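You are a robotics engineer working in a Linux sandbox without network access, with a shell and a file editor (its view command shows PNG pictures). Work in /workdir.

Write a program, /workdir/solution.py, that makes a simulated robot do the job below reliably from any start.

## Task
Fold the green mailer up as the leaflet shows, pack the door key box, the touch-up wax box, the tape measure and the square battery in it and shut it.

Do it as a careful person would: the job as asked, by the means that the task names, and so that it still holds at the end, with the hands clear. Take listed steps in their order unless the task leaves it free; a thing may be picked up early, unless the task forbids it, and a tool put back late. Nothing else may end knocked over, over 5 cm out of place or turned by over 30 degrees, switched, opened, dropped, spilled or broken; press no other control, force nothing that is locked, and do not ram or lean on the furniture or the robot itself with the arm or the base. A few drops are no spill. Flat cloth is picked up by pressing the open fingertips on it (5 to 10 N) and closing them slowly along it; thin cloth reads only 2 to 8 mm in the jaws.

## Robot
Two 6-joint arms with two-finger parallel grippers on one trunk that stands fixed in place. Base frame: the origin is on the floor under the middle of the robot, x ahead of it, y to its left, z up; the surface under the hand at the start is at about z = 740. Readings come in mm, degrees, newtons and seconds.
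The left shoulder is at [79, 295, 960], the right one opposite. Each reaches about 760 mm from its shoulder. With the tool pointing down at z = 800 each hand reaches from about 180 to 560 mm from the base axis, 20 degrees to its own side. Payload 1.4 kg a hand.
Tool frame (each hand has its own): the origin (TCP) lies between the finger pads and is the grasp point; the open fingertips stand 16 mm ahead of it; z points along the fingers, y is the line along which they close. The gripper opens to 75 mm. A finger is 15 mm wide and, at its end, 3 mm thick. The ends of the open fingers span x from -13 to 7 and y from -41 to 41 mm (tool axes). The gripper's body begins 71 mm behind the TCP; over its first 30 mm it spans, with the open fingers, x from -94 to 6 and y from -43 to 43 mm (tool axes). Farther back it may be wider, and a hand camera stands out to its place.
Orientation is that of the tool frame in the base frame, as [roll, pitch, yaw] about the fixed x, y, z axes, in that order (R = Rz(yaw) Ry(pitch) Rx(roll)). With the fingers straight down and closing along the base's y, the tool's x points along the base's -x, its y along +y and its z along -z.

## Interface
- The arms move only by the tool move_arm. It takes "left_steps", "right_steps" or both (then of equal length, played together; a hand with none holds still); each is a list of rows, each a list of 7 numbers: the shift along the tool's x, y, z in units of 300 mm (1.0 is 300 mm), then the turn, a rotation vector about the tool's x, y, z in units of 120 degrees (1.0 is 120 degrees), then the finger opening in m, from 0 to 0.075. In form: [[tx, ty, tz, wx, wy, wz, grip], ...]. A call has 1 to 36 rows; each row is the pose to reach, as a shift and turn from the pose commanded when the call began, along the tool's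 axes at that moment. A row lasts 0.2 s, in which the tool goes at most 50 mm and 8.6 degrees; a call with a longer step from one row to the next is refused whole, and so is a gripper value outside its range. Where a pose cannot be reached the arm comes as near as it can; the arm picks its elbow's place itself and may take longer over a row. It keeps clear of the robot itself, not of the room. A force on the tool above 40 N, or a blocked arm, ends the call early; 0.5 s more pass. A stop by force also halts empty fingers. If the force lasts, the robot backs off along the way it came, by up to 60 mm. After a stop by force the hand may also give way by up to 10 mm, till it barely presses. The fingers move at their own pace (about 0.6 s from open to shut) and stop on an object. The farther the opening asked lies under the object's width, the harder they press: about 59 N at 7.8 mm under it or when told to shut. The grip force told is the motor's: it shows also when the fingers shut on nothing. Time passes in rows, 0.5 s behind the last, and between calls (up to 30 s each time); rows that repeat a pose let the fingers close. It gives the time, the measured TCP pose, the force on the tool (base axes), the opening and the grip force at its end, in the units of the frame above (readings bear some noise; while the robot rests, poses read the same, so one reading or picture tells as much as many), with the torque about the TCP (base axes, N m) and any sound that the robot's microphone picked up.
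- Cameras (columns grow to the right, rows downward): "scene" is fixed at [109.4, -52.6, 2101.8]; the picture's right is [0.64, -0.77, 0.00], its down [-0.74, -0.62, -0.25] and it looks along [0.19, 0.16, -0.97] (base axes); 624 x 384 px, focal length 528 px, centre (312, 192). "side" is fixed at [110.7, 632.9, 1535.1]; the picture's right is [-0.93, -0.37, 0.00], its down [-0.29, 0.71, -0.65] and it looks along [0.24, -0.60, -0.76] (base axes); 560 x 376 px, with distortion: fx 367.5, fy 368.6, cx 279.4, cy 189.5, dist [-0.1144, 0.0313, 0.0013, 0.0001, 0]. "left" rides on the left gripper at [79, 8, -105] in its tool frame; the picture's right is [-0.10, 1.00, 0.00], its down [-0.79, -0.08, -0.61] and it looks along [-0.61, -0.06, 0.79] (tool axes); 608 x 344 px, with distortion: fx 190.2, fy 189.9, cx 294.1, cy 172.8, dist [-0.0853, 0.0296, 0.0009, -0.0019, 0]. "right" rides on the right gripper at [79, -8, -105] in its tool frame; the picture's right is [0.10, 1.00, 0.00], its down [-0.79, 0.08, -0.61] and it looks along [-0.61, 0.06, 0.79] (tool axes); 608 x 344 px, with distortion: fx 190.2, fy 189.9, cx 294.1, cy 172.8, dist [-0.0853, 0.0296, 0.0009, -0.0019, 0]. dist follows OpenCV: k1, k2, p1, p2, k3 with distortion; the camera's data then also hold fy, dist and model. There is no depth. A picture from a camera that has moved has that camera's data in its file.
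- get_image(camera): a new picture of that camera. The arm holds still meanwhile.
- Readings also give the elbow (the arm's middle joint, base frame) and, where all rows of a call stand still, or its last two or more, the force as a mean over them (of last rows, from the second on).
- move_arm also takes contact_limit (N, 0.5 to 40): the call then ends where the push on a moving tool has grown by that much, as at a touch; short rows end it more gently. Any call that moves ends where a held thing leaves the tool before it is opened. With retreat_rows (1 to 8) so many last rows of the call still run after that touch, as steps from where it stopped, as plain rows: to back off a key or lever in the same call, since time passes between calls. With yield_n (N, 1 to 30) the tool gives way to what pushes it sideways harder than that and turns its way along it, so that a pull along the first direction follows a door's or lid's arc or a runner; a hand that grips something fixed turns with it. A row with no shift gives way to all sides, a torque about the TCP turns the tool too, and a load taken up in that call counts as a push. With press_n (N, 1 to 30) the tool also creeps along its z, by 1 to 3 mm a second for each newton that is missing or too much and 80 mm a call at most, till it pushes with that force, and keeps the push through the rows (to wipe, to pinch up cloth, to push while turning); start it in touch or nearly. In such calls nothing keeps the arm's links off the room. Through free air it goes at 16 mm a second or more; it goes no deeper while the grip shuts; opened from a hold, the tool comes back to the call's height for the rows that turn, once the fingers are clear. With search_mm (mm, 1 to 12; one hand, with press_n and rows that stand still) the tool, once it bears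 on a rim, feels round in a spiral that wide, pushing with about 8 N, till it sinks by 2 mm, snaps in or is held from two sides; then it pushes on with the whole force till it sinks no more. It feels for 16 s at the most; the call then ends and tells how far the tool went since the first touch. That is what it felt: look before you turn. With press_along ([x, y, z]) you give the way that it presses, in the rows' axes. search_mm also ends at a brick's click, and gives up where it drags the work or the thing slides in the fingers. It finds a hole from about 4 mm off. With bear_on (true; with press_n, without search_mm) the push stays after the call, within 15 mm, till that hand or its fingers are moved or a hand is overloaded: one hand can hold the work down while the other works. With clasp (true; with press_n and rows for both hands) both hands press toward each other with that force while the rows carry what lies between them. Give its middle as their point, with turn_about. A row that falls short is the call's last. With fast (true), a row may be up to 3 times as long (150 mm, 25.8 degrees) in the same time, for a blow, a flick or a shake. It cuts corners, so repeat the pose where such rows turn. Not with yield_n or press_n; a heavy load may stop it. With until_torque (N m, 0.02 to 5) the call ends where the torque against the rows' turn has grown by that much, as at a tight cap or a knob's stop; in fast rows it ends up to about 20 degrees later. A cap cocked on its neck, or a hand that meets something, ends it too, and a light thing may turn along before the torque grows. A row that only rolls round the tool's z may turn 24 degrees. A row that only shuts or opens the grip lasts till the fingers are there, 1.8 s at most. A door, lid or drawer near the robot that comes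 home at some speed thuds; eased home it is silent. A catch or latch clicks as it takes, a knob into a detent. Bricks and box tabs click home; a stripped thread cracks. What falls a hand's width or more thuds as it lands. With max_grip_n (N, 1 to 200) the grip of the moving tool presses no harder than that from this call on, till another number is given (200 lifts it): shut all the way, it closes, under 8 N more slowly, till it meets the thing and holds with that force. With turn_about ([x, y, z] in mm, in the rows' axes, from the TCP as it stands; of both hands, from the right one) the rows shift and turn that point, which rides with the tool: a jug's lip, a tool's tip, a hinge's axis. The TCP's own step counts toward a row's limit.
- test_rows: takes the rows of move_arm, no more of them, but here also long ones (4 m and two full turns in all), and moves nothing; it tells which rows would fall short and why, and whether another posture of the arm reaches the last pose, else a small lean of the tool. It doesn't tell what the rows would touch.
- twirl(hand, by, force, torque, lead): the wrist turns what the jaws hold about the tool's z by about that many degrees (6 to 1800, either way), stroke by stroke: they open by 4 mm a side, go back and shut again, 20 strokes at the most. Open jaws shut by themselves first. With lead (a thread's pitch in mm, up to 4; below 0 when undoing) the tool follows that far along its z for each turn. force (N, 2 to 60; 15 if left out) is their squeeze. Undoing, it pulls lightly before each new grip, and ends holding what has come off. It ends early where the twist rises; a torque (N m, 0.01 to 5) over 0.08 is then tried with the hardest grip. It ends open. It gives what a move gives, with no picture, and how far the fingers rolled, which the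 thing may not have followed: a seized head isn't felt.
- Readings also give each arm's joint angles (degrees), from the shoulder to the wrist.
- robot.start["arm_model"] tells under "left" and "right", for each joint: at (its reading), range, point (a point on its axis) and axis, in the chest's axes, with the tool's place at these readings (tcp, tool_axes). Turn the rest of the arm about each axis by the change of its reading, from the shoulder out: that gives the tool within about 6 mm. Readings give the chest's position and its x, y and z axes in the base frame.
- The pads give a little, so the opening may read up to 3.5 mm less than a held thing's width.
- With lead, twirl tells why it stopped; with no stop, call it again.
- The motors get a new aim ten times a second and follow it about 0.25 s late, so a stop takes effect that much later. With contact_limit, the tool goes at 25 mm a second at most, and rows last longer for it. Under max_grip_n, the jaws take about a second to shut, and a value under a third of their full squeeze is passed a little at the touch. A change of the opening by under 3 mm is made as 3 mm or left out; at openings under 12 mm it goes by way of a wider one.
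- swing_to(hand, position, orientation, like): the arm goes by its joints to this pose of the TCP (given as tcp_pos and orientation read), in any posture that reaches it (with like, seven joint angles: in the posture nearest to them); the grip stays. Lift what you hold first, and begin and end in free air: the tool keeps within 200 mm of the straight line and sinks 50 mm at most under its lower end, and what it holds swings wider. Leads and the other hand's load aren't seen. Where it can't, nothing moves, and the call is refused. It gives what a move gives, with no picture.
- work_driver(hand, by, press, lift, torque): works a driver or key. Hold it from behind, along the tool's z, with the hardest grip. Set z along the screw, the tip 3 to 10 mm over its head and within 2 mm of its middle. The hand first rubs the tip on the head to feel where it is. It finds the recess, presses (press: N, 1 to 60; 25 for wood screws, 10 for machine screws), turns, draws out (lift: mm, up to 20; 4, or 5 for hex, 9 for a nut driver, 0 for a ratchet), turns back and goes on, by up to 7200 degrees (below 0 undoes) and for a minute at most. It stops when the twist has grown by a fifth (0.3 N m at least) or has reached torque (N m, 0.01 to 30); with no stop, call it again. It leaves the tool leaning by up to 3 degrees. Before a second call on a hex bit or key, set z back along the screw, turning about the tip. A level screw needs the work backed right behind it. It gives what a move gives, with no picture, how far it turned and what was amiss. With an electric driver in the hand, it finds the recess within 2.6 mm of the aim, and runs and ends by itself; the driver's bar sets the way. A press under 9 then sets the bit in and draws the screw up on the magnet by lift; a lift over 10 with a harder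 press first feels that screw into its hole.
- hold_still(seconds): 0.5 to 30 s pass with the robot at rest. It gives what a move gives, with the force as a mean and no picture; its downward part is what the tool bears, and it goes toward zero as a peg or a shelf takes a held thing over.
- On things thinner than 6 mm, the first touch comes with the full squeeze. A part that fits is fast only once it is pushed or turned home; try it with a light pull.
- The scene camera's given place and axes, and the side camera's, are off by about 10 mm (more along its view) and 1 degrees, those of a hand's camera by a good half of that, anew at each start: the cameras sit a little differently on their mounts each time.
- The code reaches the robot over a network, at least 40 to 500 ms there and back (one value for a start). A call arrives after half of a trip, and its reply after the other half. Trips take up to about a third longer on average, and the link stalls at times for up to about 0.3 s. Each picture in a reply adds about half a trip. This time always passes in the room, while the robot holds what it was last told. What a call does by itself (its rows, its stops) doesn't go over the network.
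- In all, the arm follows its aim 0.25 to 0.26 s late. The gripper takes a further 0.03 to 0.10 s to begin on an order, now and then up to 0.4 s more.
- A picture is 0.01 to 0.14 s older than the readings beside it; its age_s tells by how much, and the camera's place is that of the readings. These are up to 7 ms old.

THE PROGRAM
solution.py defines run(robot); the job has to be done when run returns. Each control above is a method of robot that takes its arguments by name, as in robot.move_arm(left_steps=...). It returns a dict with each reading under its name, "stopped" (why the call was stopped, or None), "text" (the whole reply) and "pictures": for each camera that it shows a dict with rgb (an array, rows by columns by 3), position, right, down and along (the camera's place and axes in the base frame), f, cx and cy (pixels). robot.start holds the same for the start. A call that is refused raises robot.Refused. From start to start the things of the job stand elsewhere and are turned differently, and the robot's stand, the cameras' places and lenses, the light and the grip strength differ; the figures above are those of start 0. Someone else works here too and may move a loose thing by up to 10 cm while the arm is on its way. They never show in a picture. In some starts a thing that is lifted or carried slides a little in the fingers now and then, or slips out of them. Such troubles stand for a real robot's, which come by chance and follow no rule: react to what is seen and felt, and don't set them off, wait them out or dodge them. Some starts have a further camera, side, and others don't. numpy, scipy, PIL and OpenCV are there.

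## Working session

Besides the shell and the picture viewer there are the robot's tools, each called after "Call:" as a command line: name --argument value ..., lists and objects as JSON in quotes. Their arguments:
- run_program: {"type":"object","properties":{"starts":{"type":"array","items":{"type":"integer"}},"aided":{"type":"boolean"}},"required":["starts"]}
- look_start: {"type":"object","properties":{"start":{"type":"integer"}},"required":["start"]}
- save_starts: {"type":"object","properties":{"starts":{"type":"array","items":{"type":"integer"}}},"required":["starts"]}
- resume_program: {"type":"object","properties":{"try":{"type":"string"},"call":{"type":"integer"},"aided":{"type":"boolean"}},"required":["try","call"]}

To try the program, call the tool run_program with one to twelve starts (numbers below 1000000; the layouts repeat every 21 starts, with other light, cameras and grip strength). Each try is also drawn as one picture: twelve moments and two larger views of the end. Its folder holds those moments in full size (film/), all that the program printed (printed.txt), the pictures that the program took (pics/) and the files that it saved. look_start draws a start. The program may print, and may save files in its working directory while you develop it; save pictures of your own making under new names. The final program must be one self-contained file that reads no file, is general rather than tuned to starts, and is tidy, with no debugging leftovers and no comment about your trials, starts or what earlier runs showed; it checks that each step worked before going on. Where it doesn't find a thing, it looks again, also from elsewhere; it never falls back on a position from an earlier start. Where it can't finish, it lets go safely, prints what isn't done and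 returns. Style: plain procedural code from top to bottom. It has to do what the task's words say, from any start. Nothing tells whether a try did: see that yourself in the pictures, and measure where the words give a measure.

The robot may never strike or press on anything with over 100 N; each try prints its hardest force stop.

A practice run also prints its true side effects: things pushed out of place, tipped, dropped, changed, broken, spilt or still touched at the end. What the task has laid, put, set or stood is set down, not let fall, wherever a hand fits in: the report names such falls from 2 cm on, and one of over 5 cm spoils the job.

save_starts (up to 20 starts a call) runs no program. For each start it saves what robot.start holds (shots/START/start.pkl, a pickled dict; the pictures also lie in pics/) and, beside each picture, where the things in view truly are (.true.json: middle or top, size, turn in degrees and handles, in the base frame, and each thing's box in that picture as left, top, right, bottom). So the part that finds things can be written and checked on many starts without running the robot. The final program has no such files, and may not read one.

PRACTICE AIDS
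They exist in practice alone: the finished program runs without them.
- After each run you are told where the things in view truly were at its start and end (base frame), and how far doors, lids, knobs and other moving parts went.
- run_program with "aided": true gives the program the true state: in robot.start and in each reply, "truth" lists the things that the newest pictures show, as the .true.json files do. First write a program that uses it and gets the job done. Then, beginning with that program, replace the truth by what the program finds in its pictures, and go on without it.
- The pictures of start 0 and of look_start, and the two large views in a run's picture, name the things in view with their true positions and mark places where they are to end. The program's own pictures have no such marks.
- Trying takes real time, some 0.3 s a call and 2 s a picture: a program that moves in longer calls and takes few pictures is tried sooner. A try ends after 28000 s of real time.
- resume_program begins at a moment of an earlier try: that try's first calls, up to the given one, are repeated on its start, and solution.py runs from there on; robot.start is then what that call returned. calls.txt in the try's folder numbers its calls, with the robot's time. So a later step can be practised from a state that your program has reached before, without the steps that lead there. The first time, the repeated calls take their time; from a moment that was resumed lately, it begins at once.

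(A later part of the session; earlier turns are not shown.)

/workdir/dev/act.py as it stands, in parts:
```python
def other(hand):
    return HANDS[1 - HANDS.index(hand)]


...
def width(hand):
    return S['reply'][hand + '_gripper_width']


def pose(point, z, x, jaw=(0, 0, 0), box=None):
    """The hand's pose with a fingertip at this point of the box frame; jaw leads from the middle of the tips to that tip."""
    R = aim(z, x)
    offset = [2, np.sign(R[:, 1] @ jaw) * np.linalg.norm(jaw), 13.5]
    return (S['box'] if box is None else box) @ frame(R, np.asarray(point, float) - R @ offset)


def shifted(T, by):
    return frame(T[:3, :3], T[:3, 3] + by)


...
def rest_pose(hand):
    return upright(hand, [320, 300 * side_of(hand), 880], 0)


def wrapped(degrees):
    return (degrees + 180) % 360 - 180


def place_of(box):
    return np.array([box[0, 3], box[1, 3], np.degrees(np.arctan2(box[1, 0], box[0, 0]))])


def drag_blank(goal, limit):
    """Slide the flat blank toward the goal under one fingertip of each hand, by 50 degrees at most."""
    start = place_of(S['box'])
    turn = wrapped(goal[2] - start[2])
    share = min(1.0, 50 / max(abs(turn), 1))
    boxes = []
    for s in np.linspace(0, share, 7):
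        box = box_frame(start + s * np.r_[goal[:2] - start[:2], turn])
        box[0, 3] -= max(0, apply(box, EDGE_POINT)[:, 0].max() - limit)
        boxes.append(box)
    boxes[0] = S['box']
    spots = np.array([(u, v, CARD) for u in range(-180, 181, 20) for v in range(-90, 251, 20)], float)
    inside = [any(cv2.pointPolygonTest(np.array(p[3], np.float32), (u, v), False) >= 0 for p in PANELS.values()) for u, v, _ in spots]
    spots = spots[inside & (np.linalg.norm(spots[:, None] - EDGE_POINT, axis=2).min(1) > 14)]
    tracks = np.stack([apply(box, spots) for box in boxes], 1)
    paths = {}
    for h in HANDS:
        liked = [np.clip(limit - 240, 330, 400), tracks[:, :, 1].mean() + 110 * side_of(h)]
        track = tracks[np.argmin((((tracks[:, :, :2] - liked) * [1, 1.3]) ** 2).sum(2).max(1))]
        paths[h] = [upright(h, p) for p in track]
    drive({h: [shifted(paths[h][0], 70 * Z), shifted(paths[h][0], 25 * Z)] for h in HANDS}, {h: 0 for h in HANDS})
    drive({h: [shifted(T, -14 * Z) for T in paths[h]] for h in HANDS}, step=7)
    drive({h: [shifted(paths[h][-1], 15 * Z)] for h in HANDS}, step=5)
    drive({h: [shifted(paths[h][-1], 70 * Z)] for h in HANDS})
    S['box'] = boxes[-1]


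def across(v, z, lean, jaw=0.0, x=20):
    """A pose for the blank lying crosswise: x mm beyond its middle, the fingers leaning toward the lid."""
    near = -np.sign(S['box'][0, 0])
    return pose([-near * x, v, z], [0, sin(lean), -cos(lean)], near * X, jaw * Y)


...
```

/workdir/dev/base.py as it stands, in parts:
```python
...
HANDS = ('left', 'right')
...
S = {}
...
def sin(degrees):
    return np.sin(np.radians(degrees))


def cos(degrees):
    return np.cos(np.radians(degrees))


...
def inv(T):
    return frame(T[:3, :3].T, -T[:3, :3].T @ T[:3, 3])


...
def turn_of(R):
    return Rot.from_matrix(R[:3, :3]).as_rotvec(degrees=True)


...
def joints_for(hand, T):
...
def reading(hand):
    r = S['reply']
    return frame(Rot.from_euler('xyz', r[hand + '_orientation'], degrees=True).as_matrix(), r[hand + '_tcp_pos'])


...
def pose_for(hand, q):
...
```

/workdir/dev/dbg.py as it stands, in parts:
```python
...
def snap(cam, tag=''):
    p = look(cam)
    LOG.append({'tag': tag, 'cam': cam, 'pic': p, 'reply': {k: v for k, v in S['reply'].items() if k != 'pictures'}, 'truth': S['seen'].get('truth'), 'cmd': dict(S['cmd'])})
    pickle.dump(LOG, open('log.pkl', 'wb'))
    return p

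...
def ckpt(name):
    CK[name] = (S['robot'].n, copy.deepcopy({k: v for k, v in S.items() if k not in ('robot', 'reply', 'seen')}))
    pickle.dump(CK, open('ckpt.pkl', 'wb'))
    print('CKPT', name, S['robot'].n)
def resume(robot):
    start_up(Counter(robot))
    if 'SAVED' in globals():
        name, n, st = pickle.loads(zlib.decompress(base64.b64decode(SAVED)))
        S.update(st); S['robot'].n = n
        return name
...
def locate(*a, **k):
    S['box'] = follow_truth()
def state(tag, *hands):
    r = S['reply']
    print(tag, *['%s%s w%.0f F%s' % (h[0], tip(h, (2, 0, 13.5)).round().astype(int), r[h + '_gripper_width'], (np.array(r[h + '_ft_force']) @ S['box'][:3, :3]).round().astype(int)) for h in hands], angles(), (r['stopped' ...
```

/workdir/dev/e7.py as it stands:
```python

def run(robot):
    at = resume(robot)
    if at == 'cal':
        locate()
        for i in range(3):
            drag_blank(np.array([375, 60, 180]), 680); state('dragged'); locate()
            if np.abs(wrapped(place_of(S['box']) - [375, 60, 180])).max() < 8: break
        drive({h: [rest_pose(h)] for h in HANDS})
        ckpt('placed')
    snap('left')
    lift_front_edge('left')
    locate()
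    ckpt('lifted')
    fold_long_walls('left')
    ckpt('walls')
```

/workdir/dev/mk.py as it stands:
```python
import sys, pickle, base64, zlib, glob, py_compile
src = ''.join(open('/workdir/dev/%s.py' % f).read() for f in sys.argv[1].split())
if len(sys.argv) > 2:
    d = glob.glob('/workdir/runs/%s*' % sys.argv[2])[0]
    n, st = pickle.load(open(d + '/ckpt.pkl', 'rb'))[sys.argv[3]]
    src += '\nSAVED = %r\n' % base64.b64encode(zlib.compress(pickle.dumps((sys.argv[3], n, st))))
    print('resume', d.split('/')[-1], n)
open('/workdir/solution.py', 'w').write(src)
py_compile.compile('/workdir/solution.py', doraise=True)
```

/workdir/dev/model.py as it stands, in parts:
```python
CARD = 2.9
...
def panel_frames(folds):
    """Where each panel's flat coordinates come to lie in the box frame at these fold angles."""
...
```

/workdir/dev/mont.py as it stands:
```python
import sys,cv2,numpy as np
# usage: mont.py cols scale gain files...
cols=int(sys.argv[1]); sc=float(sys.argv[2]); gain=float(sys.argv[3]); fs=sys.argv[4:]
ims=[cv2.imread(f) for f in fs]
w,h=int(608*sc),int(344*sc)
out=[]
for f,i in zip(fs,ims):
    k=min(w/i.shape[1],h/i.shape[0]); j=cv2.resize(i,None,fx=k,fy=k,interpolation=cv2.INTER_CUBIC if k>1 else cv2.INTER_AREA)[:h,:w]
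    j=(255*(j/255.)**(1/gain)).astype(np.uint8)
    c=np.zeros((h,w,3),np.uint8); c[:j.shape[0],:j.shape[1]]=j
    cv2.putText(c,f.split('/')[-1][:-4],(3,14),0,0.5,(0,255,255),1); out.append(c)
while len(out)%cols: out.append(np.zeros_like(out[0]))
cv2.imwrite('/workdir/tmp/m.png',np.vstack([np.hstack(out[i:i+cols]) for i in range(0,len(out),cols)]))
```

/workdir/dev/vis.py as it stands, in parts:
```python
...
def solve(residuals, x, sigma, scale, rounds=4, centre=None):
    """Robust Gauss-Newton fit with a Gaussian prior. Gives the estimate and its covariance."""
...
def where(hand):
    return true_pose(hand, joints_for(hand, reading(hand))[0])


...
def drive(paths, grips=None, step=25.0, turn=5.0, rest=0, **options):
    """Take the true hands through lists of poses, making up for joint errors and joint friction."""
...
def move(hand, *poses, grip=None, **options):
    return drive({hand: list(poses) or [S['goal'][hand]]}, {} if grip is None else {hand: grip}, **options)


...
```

View /workdir/start0/pics/000_scene.png

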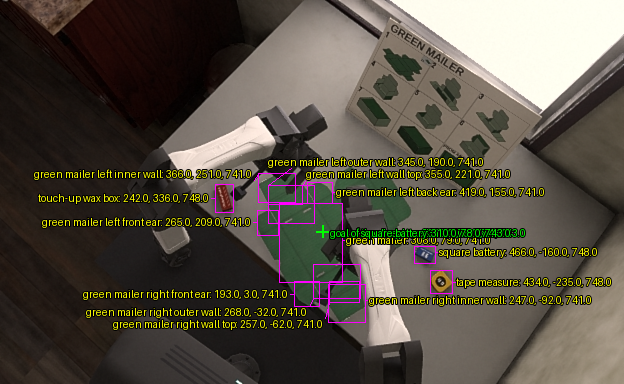

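View /workdir/runs/021_start11/film.png

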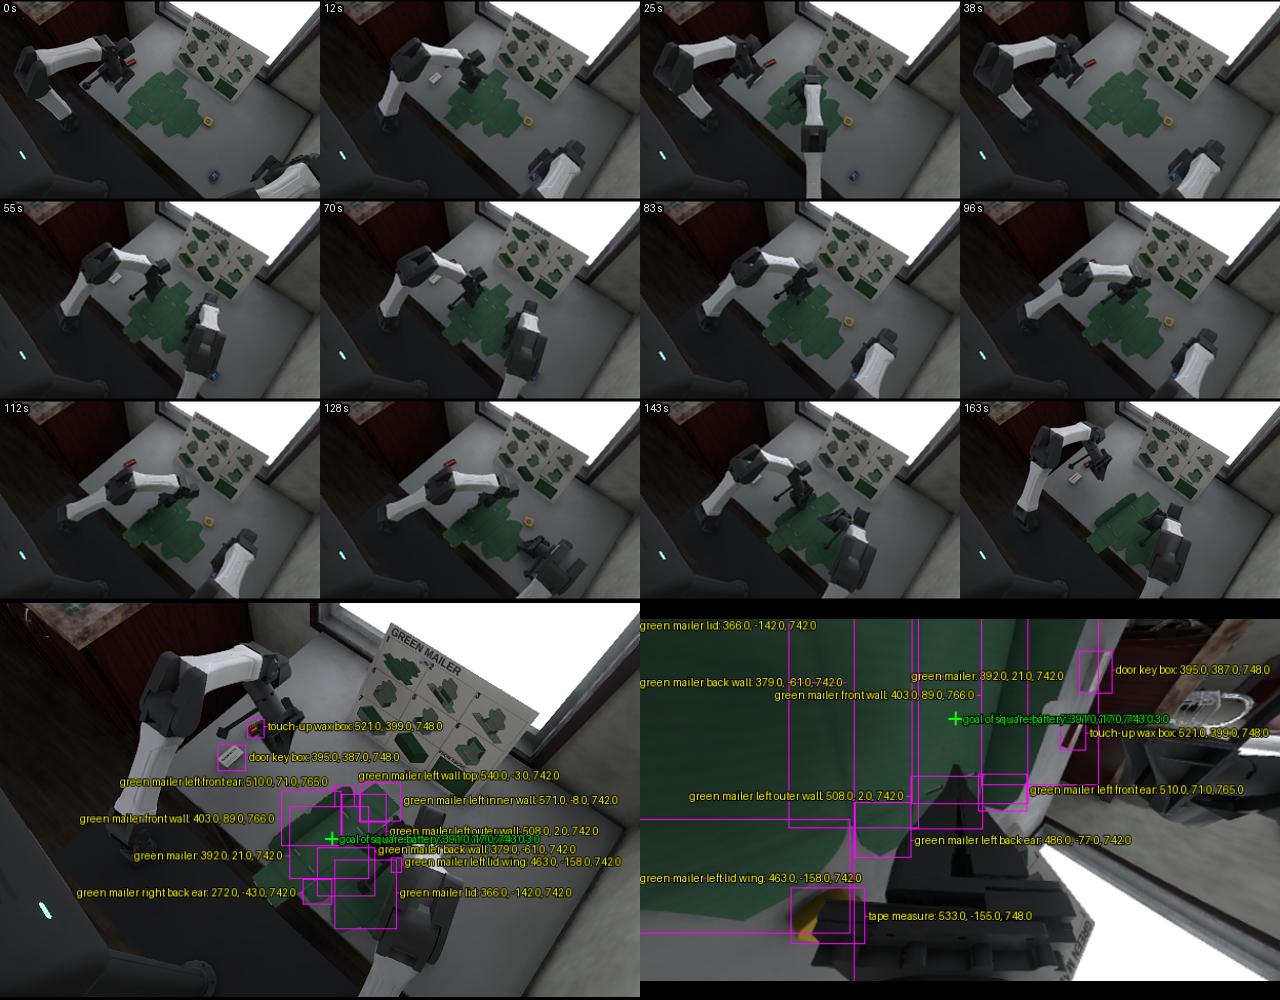

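```bash
cd /workdir; ls runs/021_start11 runs/021_start11/pics runs/021_start11/film; cat runs/021_start11/calls.txt | tail -50
```

```text
runs/021_start11:
calls.txt
ckpt.pkl
film
film.png
log.pkl
pics
printed.txt
solution.py

runs/021_start11/film:
00_0s.png
01_12s.png
02_25s.png
03_38s.png
04_55s.png
05_70s.png
06_83s.png
07_96s.png
08_112s.png
09_128s.png
10_143s.png
11_163s.png

runs/021_start11/pics:
045_left.json
045_left.png
064_right.json
064_right.png
071_right.json
071_right.png
081_side.json
081_side.png
085_side.json
085_side.png
087_side.json
087_side.png
16 30.2 s get_image
17 33.7 s move_arm
18 34.1 s get_image
19 38.4 s move_arm
20 42.6 s move_arm
21 49.5 s move_arm
22 51.6 s move_arm
23 53.1 s move_arm
24 55.2 s move_arm
25 59.8 s move_arm
26 61.9 s move_arm
27 63.3 s move_arm
28 65.1 s move_arm
29 69.6 s move_arm
30 71.7 s move_arm
31 73.3 s move_arm
32 76.0 s move_arm
33 76.6 s get_image
34 79.9 s move_arm
35 83.2 s move_arm
36 84.9 s move_arm
37 90.7 s move_arm
38 92.5 s move_arm
39 93.8 s move_arm
40 95.8 s move_arm
41 100.5 s move_arm
42 103.8 s move_arm
43 105.5 s move_arm
44 111.6 s move_arm
45 119.0 s move_arm
46 119.4 s get_image
47 122.0 s move_arm
48 127.9 s move_arm
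49 129.5 s move_arm
50 135.0 s move_arm
51 135.4 s get_image
52 137.4 s move_arm
53 139.3 s move_arm
54 141.2 s move_arm
55 143.2 s move_arm
56 144.9 s move_arm
57 146.5 s move_arm
58 148.0 s move_arm
59 149.7 s move_arm
60 150.1 s get_image
61 154.5 s move_arm
62 157.7 s move_arm
63 158.1 s get_image
64 162.0 s move_arm
65 162.5 s get_image
```

```bash
cd /workdir
cat dev/view.py dev/clear.py dev/pre.py; cat tmp/p1.py
```

```text
def grid(lo, hi, d=6):
    ax = [np.linspace(a, b, max(2, int((b - a) / d) + 1)) for a, b in zip(lo, hi)]
    P = np.stack(np.meshgrid(*ax, indexing='ij'), -1).reshape(-1, 3)
    return P[((P == lo) | (P == hi)).any(1)]
def finger_points():
    out = []
    for z in np.arange(13.5, -70, -3):
        x0 = np.interp(-z, [-13.5, 0, 30, 45, 52], [-3, -16, -35, -60, -88]); t = np.interp(-z, [-13.5, 14, 50], [3, 7, 21])
        out += [(x, y, z) for x in np.linspace(x0, 8, int((8 - x0) / 4) + 2) for y in (0, t * (1 if x > -40 else 0.6))]
    return np.array(out)
FP = finger_points(); BODY = grid([-94, -43, -101], [7, 43, -71]); CAMP = np.vstack([grid([68, -16, -132], [102, 16, -100]), grid([0, -8, -124], [70, 8, -108])])
BALL = np.random.default_rng(0).normal(size=(60, 3)); BALL /= np.linalg.norm(BALL, axis=1)[:, None]
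def hand_parts(h, T, w):
    P, m = spheres(h, T, w)
    d = {'f+': apply(T, FP + [0, w / 2, 0]), 'f-': apply(T, (FP + [0, w / 2, 0]) * [1, -1, 1]), 'body': apply(T, BODY), 'cam': apply(T, CAMP)}
    for i in [3] + list(range(14, len(SPH))): d['w%d' % i] = P[i] + BALL * SPH_R[i]
    return d
def panel_gap(P, F, shape):
    q = apply(inv(F), P); A = np.array(shape, float); Bb = np.roll(A, -1, 0); E = Bb - A
    t = np.clip(((q[:, None, :2] - A) * E).sum(2) / np.maximum((E * E).sum(1), 1e-9), 0, 1)
    d = np.linalg.norm(q[:, None, :2] - A - t[..., None] * E, axis=2).min(1)
    cross = ((A[:, 1] > q[:, None, 1]) != (Bb[:, 1] > q[:, None, 1])) & (q[:, None, 0] < A[:, 0] + (q[:, None, 1] - A[:, 1]) * E[:, 0] / np.where(E[:, 1] == 0, 1e-9, E[:, 1]))
    d[cross.sum(1) % 2 == 1] = 0
    return np.hypot(d, np.maximum(np.abs(q[:, 2] - CARD / 2) - CARD / 2, 0)).min()
from scipy.spatial import cKDTree
def check(tag, folds, box=None, near=10, **hands):
    box = S['box'] if box is None else box
    F = panel_frames(folds); out = []; parts = {}
    for h, (T, w) in hands.items():
        P, m = spheres(h, T, w); parts[h] = d = hand_parts(h, T, w)
        out.append('%s m%.0f slab%.0f' % (h[0].upper(), m, body_gap(P)))
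        for k, P in d.items():
            g = {n: panel_gap(P, box @ F[n], PANELS[n][3]) for n in PANELS}; g['table'] = P[:, 2].min() - TABLE
            out += ['%s~%s %.0f' % (k, short(n), x) for n, x in g.items() if x < near]
    if len(parts) == 2:
        t = cKDTree(np.vstack(list(parts['left'].values())))
        g, k = min((t.query(P)[0].min(), k) for k, P in parts['right'].items())
        out.append('pair %.0f(%s)' % (g, k))
    print(tag, '|', ', '.join(out))
    SHOTS.append((tag, F, box, parts))
SHOTS = []
def render(views=((-1, -0.15, 0.35), (0.01, 0, 1)), pick=None, cols=6, size=300, scale=0.55):
    tiles = []
    for tag, F, box, parts in (SHOTS if pick is None else [SHOTS[i] for i in pick]):
        for v in views:
            R = aim(-unit(v), np.cross(-unit(v), Z) if abs(v[2]) < 0.9 else -Y); c = box[:3, 3] + 90 * Z
            im = np.full((size, size, 3), 255, np.uint8); items = []
            for n in PANELS: items.append((apply(box @ F[n], [(*p, 1.5) for p in PANELS[n][3]]), (90, 190, 90), False))
            for h, d in parts.items():
                for k, P in d.items(): items.append((P, (220, 140, 90) if h == 'left' else (90, 120, 230), True))
            for P, col, hull in sorted(items, key=lambda i: -((i[0] - c) @ R)[:, 2].mean()):
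                px = np.round(((P - c) @ R)[:, :2] * scale + size / 2).astype(np.int32)
                px = cv2.convexHull(px) if hull else px
                o = im.copy(); cv2.fillPoly(o, [px], col); im = cv2.addWeighted(o, .6, im, .4, 0); cv2.polylines(im, [px], True, (40, 40, 40), 1, cv2.LINE_AA)
            cv2.putText(im, tag, (3, 14), 0, .45, (0, 0, 0)); tiles.append(im)
    tiles += [0 * tiles[0]] * (-len(tiles) % cols)
    cv2.imwrite('/workdir/tmp/m.png', np.vstack([np.hstack(tiles[i:i + cols]) for i in range(0, len(tiles), cols)]))

SPH = [(0, [82, 0, -116], 16), (0, [31, 0, -120], 10), (0, [-42, 0, -91], 25), (0, [-45, 0, -115], 25), (0, [-9, 28, -80], 16), (0, [-9, -28, -80], 16), (0, [-82, 30, -83], 15), (0, [-82, -30, -83], 15),
       (0, [-9, 47, -33], 10), (0, [-9, -47, -33], 10), (0, [0, 39, 2], 6), (0, [0, -39, 2], 6), (0, [-50, 40, -55], 11), (0, [-50, -40, -55], 11),
       (1, [5, 0, 0], 28), (2, [77, 0, 83], 33), (2, [75, 0, 40], 28), (2, [7, 0, -5], 33), (2, [37, 0, 29], 18), (3, [-62, 0, 4], 29), (3, [-120, 0, 0], 30), (3, [-180, 0, 0], 30)]
SPH_R = np.array([s[2] for s in SPH], float)
def spheres(hand, T, w=75):
    side = 1 if hand == 'left' else -1
    q, m = joints_for(hand, T)
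    A = rot(Z, -side * q[0]); base = np.array([60, 300 * side, 960.])
    upper, fore, wrist = rot(Y, q[1]), rot(Y, q[1] + q[2] - 90), rot(Y, q[1] + q[2] + q[3] - 90)
    j5 = A @ (20 * X + upper @ [0, 0, 264.0]) + base + A @ fore @ [245, 0, 60]
    L = [T, frame(A @ wrist @ rot(Z, side * (q[4] - 90)), j5 + A @ wrist @ [74, 0, 0]), frame(A @ wrist, j5), frame(A @ fore, j5)]
    return np.array([apply(L[l], np.array(p, float) - (Y * np.sign(p[1]) * (75 - w) / 2 if 8 <= i < 14 else 0)) for i, (l, p, r) in enumerate(SPH)]), m
def body_gap(P):
    return (np.hypot(np.maximum(P[:, 0] - 171, 0), np.maximum(np.maximum(P[:, 2] - 864, 779 - P[:, 2]), 0)) - SPH_R).min()
def pair_gap(P, Q):
    return (np.linalg.norm(P[:, None] - Q[None], axis=2) - SPH_R[:, None] - SPH_R).min()
def gaps(L, R, wl=75, wr=75):
    (P, a), (Q, b) = spheres('left', L, wl), spheres('right', R, wr)
    return 'margin %.0f %.0f body %.0f %.0f pair %.0f' % (a, b, body_gap(P), body_gap(Q), pair_gap(P, Q))
for f in 'base cam model vis dbg clear view'.split(): exec(open('/workdir/dev/%s.py'%f).read())
exec(open('/workdir/dev/pre.py').read())
def side_pose(u, v, z, lean, off=(0,0,13.5)):
    return tool([u, v, z], [0, sin(lean), -cos(lean)], [1, 0, 0], off)   # lean>0: points to +v
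for xc,yc in ((345,60),(400,60),(400,20)):
    S['box']=box_frame([xc,yc,180]); print('----',xc,yc); SHOTS.clear()
    check('pinch',{'front':25},left=(side_pose(-25,-75,14,-20),60),near=0)
    check('under',{'front':8},left=(side_pose(-25,-92,20,60),40),near=0)
    check('120',{'front':120},left=(side_pose(-25,-54+13,23,-30),3),near=0)
    check('165',{'front':165},left=(side_pose(-25,3,16,10),40),near=3)
    check('lift0',{'front':75},left=(side_pose(-25,-60,24,15),3),right=(side_pose(-25,92,3,-45),0),near=6)
    B=S['box']
    for a in (40,80):
        M=frame(np.eye(3),[0,54,0])@frame(rot(X,-a),[0,0,0])@frame(np.eye(3),[0,-54,0]); f=90-a*0.85
        S['box']=B@M; L=side_pose(-25,-54-24*cos(f),24*sin(f),90-f); S['box']=B
        check('lift%d'%a,{'front':f,'back':a},box=B@M,left=(L,3),right=(side_pose(-25,92,3,-45),0),near=6)
    for a,l in ((40,60),(60,60),(90,50),(120,30),(158,10)):
        R=side_pose(-25,54+42*cos(a)+4*sin(a),1.5+42*sin(a)-4*cos(a),-l)
        check('back%d'%a,{'front':60,'back':a},**({'left':(side_pose(-25,-54-24*cos(60),24*sin(60),30),3)} if a<130 else {}),right=(R,0),near=6)
render(views=((-1,0,0.15),),cols=6)
```

```bash
cd /workdir; python3 - <<'E'
s=open('dev/act.py').read()
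i=s.index('def across(')
s=s[:i]+'''def across(v, z, lean, jaw=0.0, x=20, box=None):
    """A pose for the blank lying crosswise: x mm beyond its middle, the fingers pointing toward the lid by lean."""
    near = -np.sign(S['box'][0, 0])
    return pose([-near * x, v, z], [0, sin(lean), -cos(lean)], near * X, jaw * Y, box)


def on_front(angle, radius=34, raised=0):
    """The hand gripping the front wall, with the base raised about the back crease."""
    box = S['box'] @ inv(panel_frames({'back': raised})['back'])
    return across(-54 - radius * cos(angle), CARD / 2 + radius * sin(angle), 90 - angle, box=box)


def lift_front_edge(hand):
    """Pinch the front wall between its edge and the base and roll the hand, so that the edge stays raised."""
    move(hand, across(-42, 60, 2.5, 37.5, 28), across(-42, 25, 2.5, 37.5, 28), grip=75, max_grip_n=200)
    move(hand, across(-42, -38, 2.5, 37.5, 28), step=6, rest=1); state('press', hand)
    move(hand, grip=0, max_grip_n=12, rest=3); state('shut', hand)
    if width(hand) < 45:
        return
    jaw = width(hand) / 2
    move(hand, across(-42, -38, -22, jaw, 28), turn=3, rest=15); state('rolled', hand)
    move(hand, across(-42, -10, -22, jaw, 28), step=8)
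    move(hand, grip=75, rest=1)
    move(hand, across(-42, 30, -22, 37.5, 28), step=10, max_grip_n=200); state('off', hand)


def crease_long_walls(hand):
    back = other(hand)
    drive({hand: [across(-90, 70, 10), across(-150, 40, 60, -17), across(-130, 15, 60, -17)],
           back: [across(130, 100, -30), across(100, 50, -30), across(85, 20, -30)]}, {hand: 34, back: 0})
    drive({hand: [across(-122, -4, 60, -17)], back: [across(85, -28, -30)]}, step=5); state('down', hand, back)
    move(hand, across(-88, -4, 60, -17), step=5, rest=1); state('under', hand)
    move(hand, on_front(30), grip=0, rest=3); state('grip', hand, back)
    move(hand, *[on_front(30 - a / 4, raised=a) for a in range(10, 71, 10)], rest=2); state('raised', hand, back)
    snap(back)
    move(back, across(85, 15, -30), step=8)
    drive({hand: [on_front(30 - a / 4, raised=a) for a in (60, 45, 30, 15, 0)], back: [across(100, 50, -30), across(130, 100, -30), across(140, 140, -30)]}); state('lowered', hand, back)
    move(hand, *[on_front(a) for a in (45, 60, 75, 90, 105, 115, 100, 85, 70, 60)]); state('60', hand)
    move(hand, grip=30, rest=1)
    move(hand, on_front(60, 90)); state('off', hand)


def behind(v, sign, radius, angle, lean):
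    """The shut fingers against the outside of a long wall."""
    return across(v + sign * (radius * cos(angle) + 4 * sin(angle)), CARD / 2 + radius * sin(angle) - 4 * cos(angle), -sign * lean)


def overfold_long_walls(hand):
    back = other(hand)
    drive({hand: [across(-140, 70, 45), behind(-54, -1, 45, 25, 55)], back: [across(40, 110, -25), across(24, 20, -25)]}, {hand: 0, back: 0})
    move(back, across(24, -30, -25), step=5); state('hold', hand, back)
    for a, lean in ((60, 55), (90, 55), (120, 50), (150, 45), (175, 45)):
        move(hand, behind(-54, -1, 38, a, lean), step=6); state('a%d' % a, hand, back)
    move(hand, shifted(S['goal'][hand], -28 * Z), step=5, rest=2); state('flat', hand, back)
    snap(back)
    move(back, across(24, 20, -25), step=8)
    move(back, across(80, 120, -25), across(220, 190, -40), across(300, 130, -55), across(290, 40, -60), across(210, 35, -60)); state('round', back)
    ckpt('flat')
    for r, a, lean in ((150, 30, 60), (120, 45, 60), (95, 60, 60), (65, 72, 60), (45, 85, 55), (42, 105, 45), (42, 125, 35)):
        move(back, behind(54, 1, r, a, lean), step=12); state('r%d a%d' % (r, a), back)
    snap('side')
    for a, lean in ((145, 25), (160, 20), (175, 20)):
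        move(back, behind(54, 1, 42, a, lean), step=6, rest=2); state('a%d' % a, hand, back)
    snap('side')
    move(back, *[behind(54, 1, 42, a, lean) for a, lean in ((150, 25), (125, 35), (100, 45), (75, 55))], across(130, 60, -55), step=10); state('back off', back)
    move(hand, *[behind(-54, -1, 38, a, 50) for a in (175, 150, 120, 90, 60)], across(-140, 70, 45), step=10); state('front off', hand)
    snap('side')
'''
s=s.replace('''    drive({h: [shifted(T, -14 * Z) for T in paths[h]] for h in HANDS}, step=7)
''','''    ahead = {h: shifted(paths[h][-1], 16 * (paths[h][-1] - paths[h][-2])[:3, 3] / max(3, np.linalg.norm((paths[h][-1] - paths[h][-2])[:3, 3]))) for h in HANDS}
    drive({h: [shifted(paths[h][0], -9 * Z)] for h in HANDS}, step=6); state('pressed', *HANDS)
    drive({h: [shifted(T, -9 * Z) for T in paths[h] + [ahead[h]]] for h in HANDS}, step=8, rest=1)
    print('lag', [(where(h) - paths[h][-1])[:3, 3] for h in HANDS], [S['reply'][h + '_ft_force'] for h in HANDS], place_of(boxes[-1]))
''')
open('dev/act.py','w').write(s)
open('dev/e7.py','w').write('''
def run(robot):
    at = resume(robot)
    if at == 'cal':
        locate()
        for i in range(3):
            drag_blank(np.array([375, 60, 180]), 680); state('dragged'); locate()
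            if np.abs(wrapped(place_of(S['box']) - [375, 60, 180])).max() < 15: break
        drive({h: [rest_pose(h)] for h in HANDS})
        ckpt('placed')
        lift_front_edge('left')
        locate()
        ckpt('lifted')
    if at != 'creased':
        crease_long_walls('left')
        locate()
        ckpt('creased')
    overfold_long_walls('left')
    locate()
    ckpt('walls')
''')
E
python3 dev/mk.py "base cam model vis dbg act e7" 020 cal
```

```text
resume 020_start11 19
```

Call:
resume_program --try "020_start11" --call 19 --aided true

```text
start 11: the program ran to its end; ended at 173 s after 55 calls; force stops 0; side effects: none; picture: runs/022_start11/film.png
truly, at the start (base frame, mm): green mailer middle [469.0, 137.0, 741.0], turned 179.0 degrees; door key box middle [395.0, 387.0, 748.0], turned 0.0 degrees; green mailer inside top [469.0, 133.0, 743.0], turned 179.0 degrees; touch-up wax box middle [521.0, 399.0, 748.0], turned 165.0 degrees; tape measure middle [532.0, -152.0, 748.0], turned 99.0 degrees; square battery middle [340.0, -327.0, 748.0], turned -6.0 degrees; green mailer right front ear middle [362.0, 221.0, 741.0], turned to -0.0 degrees (shut 90.0, open 0.0); green mailer right inner wall middle [287.0, 140.0, 741.0], turned to 0.0 degrees (shut 90.0, open 0.0); green mailer right wall top middle [319.0, 140.0, 741.0], turned to 0.0 degrees (shut 90.0, open 0.0); green mailer right outer wall middle [351.0, 139.0, 741.0], turned to 0.0 degrees (shut 90.0, open 0.0); green mailer front wall middle [471.0, 219.0, 741.0], turned to -0.0 degrees (shut 90.0, open 0.0); green mailer right back ear middle [358.0, 57.0, 741.0], turned to 0.0 degrees (shut 90.0, open 0.0); green mailer back wall middle [467.0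, 53.0, 741.0], turned to 0.0 degrees (shut 90.0, open 0.0); green mailer left front ear middle [579.0, 216.0, 741.0], turned to -0.0 degrees (shut 90.0, open 0.0); green mailer right lid wing middle [367.0, -26.0, 742.0], turned to -0.0 degrees (shut 90.0, open 0.0); green mailer left outer wall middle [586.0, 134.0, 741.0], turned to -0.0 degrees (shut 90.0, open 0.0)
truly, at the end (base frame, mm): green mailer middle [380.0, 54.0, 741.0], turned 177.0 degrees; door key box middle [395.0, 387.0, 748.0], turned 0.0 degrees; green mailer inside top [380.0, 50.0, 743.0], turned 177.0 degrees; touch-up wax box middle [521.0, 399.0, 748.0], turned 165.0 degrees; tape measure middle [533.0, -154.0, 748.0], turned 103.0 degrees; square battery middle [340.0, -327.0, 748.0], turned -6.0 degrees; green mailer lid middle [376.0, -17.0, 851.0], turned to -0.2 degrees (shut 90.0, open 0.0); green mailer back wall middle [377.0, -4.0, 770.0], turned to 81.2 degrees (shut 90.0, open 0.0); green mailer left lid wing middle [474.0, -22.0, 851.0], turned to 0.5 degrees (shut 90.0, open 0.0); green mailer left back ear middle [485.0, -12.0, 768.0], turned to -5.1 degrees (shut 90.0, open 0.0); green mailer tuck flap middle [376.0, -29.0, 927.0], turned to 0.7 degrees (shut 90.0, open 0.0); green mailer front wall middle [383.0, 105.0, 770.0], turned to 95.8 degrees (shut 90.0, open 0.0); green mailer right lid wing middle [278.0, -12.0, 851.0], turned to 0.3 degrees (shut 90.0, open 0.0); green mailer right back ear middle [269.0, 0.0, 768.0], turned to -5.1 degrees (shut 90.0, open 0.0); green mailer left front ear middle [487.0, 114.0, 770.0], turned to -38.1 degrees (shut 90.0, open 0.0); green mailer right front ear middle [281.0, 125.0, 770.0], turned to -38.1 degrees (shut 90.0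, open 0.0)
truly, parts that move: green mailer right front ear turns from 90 (shut) to 0 (open) degrees: -0 at the start, -69.8 to 0.1 on the way, -38.1 at the end; green mailer right inner wall turns from 90 (shut) to 0 (open) degrees: 0 at the start, 0 to 0 on the way, -0 at the end; green mailer right wall top turns from 90 (shut) to 0 (open) degrees: 0 at the start, 0 to 0 on the way, -0 at the end; green mailer right outer wall turns from 90 (shut) to 0 (open) degrees: 0 at the start, 0 to 0.9 on the way, 0.9 at the end; green mailer front wall turns from 90 (shut) to 0 (open) degrees: -0 at the start, -0 to 159.8 on the way, 95.8 at the end; green mailer right back ear turns from 90 (shut) to 0 (open) degrees: 0 at the start, -5.1 to 0.1 on the way, -5.1 at the end; green mailer back wall turns from 90 (shut) to 0 (open) degrees: 0 at the start, -0.1 to 144.3 on the way, 81.2 at the end; green mailer left front ear turns from 90 (shut) to 0 (open) degrees: -0 at the start, -69.8 to -0 on the way, -38.1 at the end
ed l[-22   7 127] w2 F[ 8 -5 -4] r[-20  70   2] w0 F[ 5  6 11] box(381,45,58;180,75) BW=69 FW=9 lid=6  
lowered l[-20 -81  25] w2 F[5 2 4] r[-19 140 137] w0 F[ 0 -1 -3] box(379,80,8;178,8) BW=30 FW=20  
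60 l[-19 -74  31] w2 F[0 0 2] box(378,80,9;177,8) BW=29 FW=53  
off l[-21 -99  79] w30 F[ 0  0 -3] box(377,79,1;176,0) BW=29 FW=49  
CKPT creased 48
hold l[-18 -98  15] w0 F[-1  0  1] r[-24  14   1] w0 F[ 5  8 13] box(379,88,0;177,0) BW=29 FW=49  
a60 l[-18 -81  26] w0 F[-5 -5 -4] r[-24  14   1] w0 F[ 6  8 12] box(379,88,0;177,0) BW=29 FW=62  
a90 l[-19 -69  30] w0 F[-3 -7 -4] r[-24  14   1] w0 F[ 5  8 13] box(379,88,0;177,0) BW=29 FW=88  
a120 l[-22 -50  32] w0 F[-7 -7 -2] r[-24  14   1] w0 F[ 5  8 12] box(379,88,0;177,0) BW=29 FW=122  
a150 l[-22 -42  26] w0 F[ -5 -10   3] r[-24  14   1] w0 F[ 6  8 12] box(379,88,0;177,0) BW=29 FW=137 LFE=-4 RFE=-4  
a175 l[-22 -39  24] w0 F[  2 -14  15] r[-24  14   1] w0 F[ 6  8 12] box(379,88,0;177,0) BW=29 FW=143 LFE=-16 RFE=-16  
flat l[-24 -28  18] w0 F[  8 -14  17] r[-27  13   1] w0 F[ 3  8 11] box(380,80,0;178,0) BW=29 FW=153 LFE=-50 RFE=-50  
round r[-14 212  33] w0 F[-3  5 -2] box(381,60,0;175,0) BW=28 FW=160 LFE=-70 RFE=-70  
CKPT flat 59
r150 a30 r[-20 186  72] w0 F[-5  1 -3] box(382,59,0;176,0) BW=38 FW=160 LFE=-69 RFE=-69 lid=2  
r120 a45 r[-24 146  98] w0 F[-2  2  1] box(382,58,0;177,0) BW=54 FW=160 LFE=-69 RFE=-69 TF=1 lid=3  
r95 a60 r[-19 109  80] w0 F[4 4 3] box(382,58,0;177,0) BW=68 FW=160 LFE=-69 RFE=-69 TF=1 lid=4  
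r65 a72 r[-18  87  55] w0 F[5 5 3] box(382,58,0;177,0) BW=80 FW=160 LFE=-69 RFE=-69 TF=1 lid=1  
r45 a85 r[-21  69  46] w0 F[5 6 4] box(382,58,0;177,0) BW=99 FW=160 LFE=-69 RFE=-69 lid=1  
r42 a105 r[-23  52  42] w0 F[3 4 2] box(382,58,0;177,0) BW=119 FW=160 LFE=-69 RFE=-69 lid=1  
r42 a125 r[-24  39  39] w0 F[5 6 3] box(382,58,0;177,0) BW=134 FW=160 LFE=-69 RFE=-69 TF=1 lid=1  
a145 l[-29  -6  15] w0 F[ 3 -3 11] r[-24  35  36] w0 F[ 5 10  5] box(382,58,0;177,0) BW=138 FW=160 LBE=-4 LFE=-69 RFE=-69 TF=1 lid=1  
a160 l[-29  -6  15] w0 F[ 3 -5 11] r[-23  33  34] w0 F[ 5 10  8] box(382,58,0;177,0) BW=141 FW=160 LBE=-10 LFE=-69 RFE=-69 TF=1 lid=-1  
a175 l[-29  -6  14] w0 F[ 4 -5 11] r[-23  31  31] w0 F[ 5 13 12] box(382,58,0;177,0) BW=144 FW=160 LBE=-16 LFE=-69 RFE=-69 lid=-5  
back off r[-21 132  55] w0 F[-5 -1 -4] box(382,58,0;177,0) BW=82 FW=160 LBE=-5 LFE=-69 RFE=-69  
front off l[ -18 -138   69] w0 F[ 0  1 -3] box(380,54,0;177,0) BW=81 FW=96 LBE=-5 LFE=-38 RBE=-5 RFE=-38  
CKPT walls 74
```

```bash
cd /workdir
cat > tmp/kp.py <<'E'
exec(open('/workdir/dev/pre.py').read())
import glob
def jac(h,q):
    T=pose_for(h,q); J=[]
    for e in np.eye(6):
        U=pose_for(h,q+0.01*e); J.append(np.r_[(U[:3,3]-T[:3,3])/1000, np.radians(turn_of(U[:3,:3]@T[:3,:3].T))]/np.radians(0.01))
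    return np.array(J)
D=[];Tq=[]
for f in sorted(glob.glob('runs/0*/log.pkl')):
    for L in pickle.load(open(f,'rb')):
        r=L['reply']; S['reply']=r
        if 'cmd' not in L or r.get('stopped'): continue
        for h in HANDS:
            q=joints_for(h,reading(h))[0]; qc,m=joints_for(h,L['cmd'][h])
            if m<1 or np.abs(qc-q).max()>14: continue
            D.append(qc-q); Tq.append(-jac(h,q)@np.r_[r[h+'_ft_force'],r[h+'_ft_torque']])
D=np.array(D);Tq=np.array(Tq);print(D.shape)
np.set_printoptions(precision=3)
for j in range(6):
    A=np.c_[D[:,j],np.ones(len(D))]; w=np.ones(len(D))
    for _ in range(10):
        c=np.linalg.lstsq(A*w[:,None],Tq[:,j]*w,rcond=None)[0]; e=Tq[:,j]-A@c; s=np.median(abs(e))*1.5; w=1/np.sqrt(1+(e/s)**2)
    print(j,c,'Nm/rad',c[0]*57.3,'res',s,'range',D[:,j].min(),D[:,j].max())
E
python3 tmp/kp.py
```

```text
(348, 6)
0 [0.397 0.034] Nm/rad 22.74006758391738 res 0.3292753300428518 range -1.918444897925177 3.4799480415080444
1 [-0.249 -0.189] Nm/rad -14.262594234699735 res 0.5884053782181892 range -2.1017972070991817 13.58227496264956
2 [ 1.449 -0.229] Nm/rad 83.03991042384263 res 1.0187841778338953 range -3.9790146564205884 1.487092820737928
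3 [ 0.137 -0.522] Nm/rad 7.876048318992832 res 1.04345674499828 range -10.08337418937711 2.0242934346867614
4 [0.187 0.063] Nm/rad 10.695638929720404 res 0.15645864543416543 range -2.4041692304896998 5.688271529017079
5 [ 0.076 -0.051] Nm/rad 4.381218125347969 res 0.11541122809753393 range -2.7500757043733444 1.535143045397085
```

```bash
cd /workdir; ls runs/022_start11/pics/*.png; python3 dev/mont.py 3 0.8 0.7 runs/022_start11/pics/*.png
```

```text
runs/022_start11/pics/060_right.png
runs/022_start11/pics/078_right.png
runs/022_start11/pics/090_side.png
runs/022_start11/pics/095_side.png
runs/022_start11/pics/099_side.png
```

View /workdir/tmp/m.png

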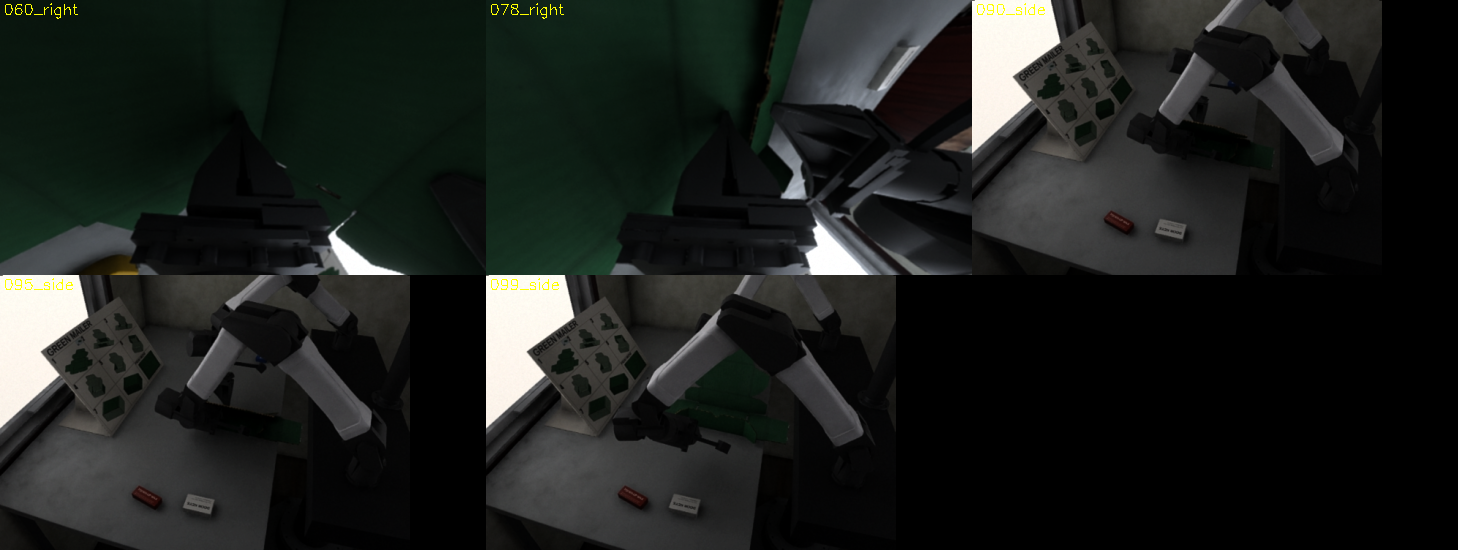

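```bash
cd /workdir; cat >> tmp/kp.py <<'E'
im=np.full((660,990,3),255,np.uint8)
for j in range(6):
    ox,oy=(j%3)*330+165,(j//3)*330+165
    sx=150/np.percentile(abs(D[:,j]),99); sy=150/np.percentile(abs(Tq[:,j]),99)
    cv2.line(im,(ox-160,oy),(ox+160,oy),(200,200,200)); cv2.line(im,(ox,oy-160),(ox,oy+160),(200,200,200))
    for a,b in zip(D[:,j],Tq[:,j]): cv2.circle(im,(int(ox+a*sx),int(oy-b*sy)),2,(200,0,0),-1)
    cv2.putText(im,'%d x%.1f y%.2f'%(j,150/sx,150/sy),(ox-160,oy-145),0,.5,(0,0,0))
cv2.imwrite('tmp/m.png',im)
E
python3 tmp/kp.py >/dev/null
```

```text
(no output)
```

View /workdir/tmp/m.png

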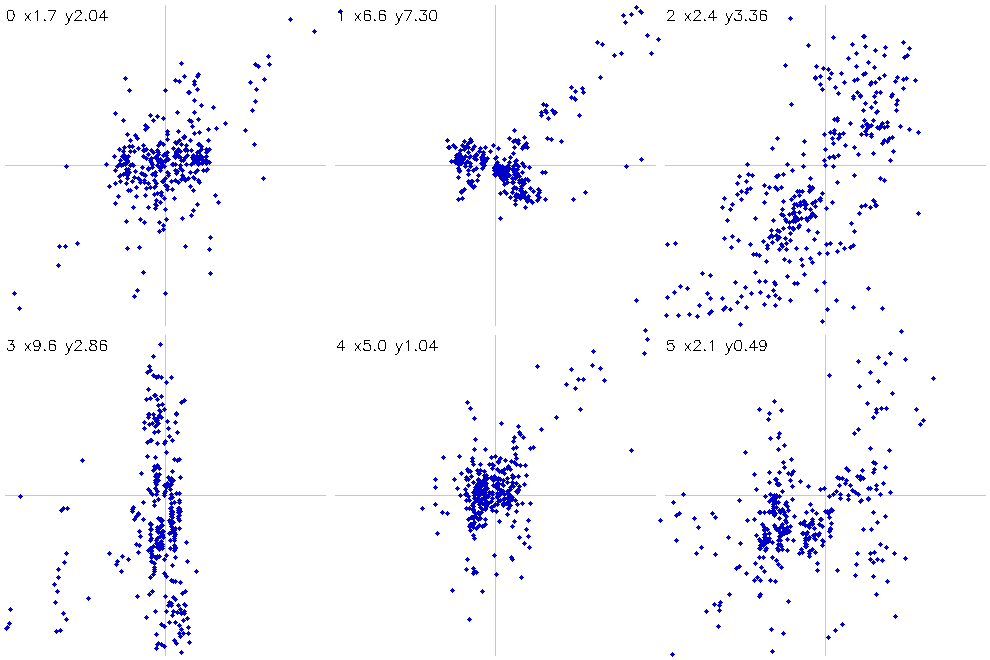

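```bash
cd /workdir; cat > tmp/kp2.py <<'E'
exec(open('/workdir/tmp/kp.py').read().split('D=[]')[0])
from scipy.optimize import least_squares
R=[]
for f in sorted(glob.glob('runs/0*/log.pkl')):
    for L in pickle.load(open(f,'rb')):
        r=L['reply']; S['reply']=r
        if 'cmd' not in L or r.get('stopped'): continue
        for h in HANDS:
            q=joints_for(h,reading(h))[0]; qc,m=joints_for(h,L['cmd'][h])
            if m<1 or np.abs(qc-q).max()>14: continue
            R.append((np.radians(qc-q),jac(h,q),np.array(r[h+'_ft_force']),np.array(r[h+'_ft_torque'])))
big=[x for x in R if np.linalg.norm(x[2])>11]
print(len(big))
np.set_printoptions(precision=2)
def res(p,R):
    kp=p[:6]; w=np.array([1,1,1,p[6],p[6],p[6]])
    return np.concatenate([-np.linalg.lstsq(J[:,:3]*w[:,None],kp*d*w,rcond=None)[0]-F for d,J,F,M in R])
for data in (big,R):
    s=least_squares(res,[80,80,80,10,10,10,1.],args=(data,),loss='soft_l1'); print(s.x,np.median(abs(s.fun)))
for d,J,F,M in big[::4]:
    t=np.array([80,80,80,10,10,10])*d
    print(F,M,-np.linalg.solve(J,t), -np.linalg.lstsq(J[:,:3],t,rcond=None)[0])
E
python3 tmp/kp2.py
```

```text
45
[ 63.93  50.18  90.76  29.44  28.55 294.5    0.7 ] 2.0361342936738644
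[ 51.94  33.48 102.64  38.33  36.99  62.63   0.77] 1.4504546870870074
[-9.7  6.9 -1.2] [-0.08  0.    0.07] [-37.66  32.28  -9.8   -8.02  -9.17   0.24] [-5.13  4.71  4.43]
[-10.    7.   -1.1] [-0.07 -0.04 -0.04] [-26.15  19.78  -6.39  -4.72  -6.19   0.03] [-2.8   2.89  3.64]
[-7.4 -8.3 -0.5] [0.1  0.02 0.08] [-25.75 -28.    -4.23   6.99  -6.52   0.91] [-3.94 -4.26  3.89]
[-10.2   7.5   0.4] [-0.07 -0.03 -0.05] [-45.18  31.65  -4.83  -7.7  -10.82   0.04] [-5.27  3.24  5.13]
[-9.2 -9.3 -0.8] [ 0.15  0.01 -0.06] [-5.58 -5.97  0.85  1.5  -1.2   0.55] [-0.68 -0.77  2.51]
[-2.3  1.4 11.1] [ 0.11 -0.31  0.04] [-9.35  7.77 12.3  -1.72 -2.83  0.27] [-0.63  0.84 13.85]
[-5.7  7.7 22.7] [0.67 0.02 0.  ] [-8.95  8.98 24.    0.43 -1.22  0.6 ] [-5.37  8.89 24.07]
[-5.8  6.9 17.1] [ 0.48 -0.09  0.1 ] [-32.89  10.4   24.19  -0.5   -6.64   3.76] [-11.66   7.85  26.89]
[-7.7  8.8 23.9] [ 0.63 -0.09  0.03] [-15.34  10.38  25.37   0.2   -2.61   1.41] [-7.28  9.82 26.18]
[-1.8  6.2 16.8] [ 0.4  -0.04  0.1 ] [-4.72  6.41 18.19  0.83 -0.96  0.63] [-1.57  6.96 17.72]
[-7.  14.3 16.6] [ 0.06 -0.14 -0.07] [-12.33  14.45  20.51   0.62  -2.13   2.09] [-4.48 16.88 20.64]
[ -5.9 -12.3  12.2] [-0.09 -0.05  0.04] [-10.01 -15.47  12.64   1.42  -2.17  -0.98] [ -2.73 -11.13  14.39]
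```

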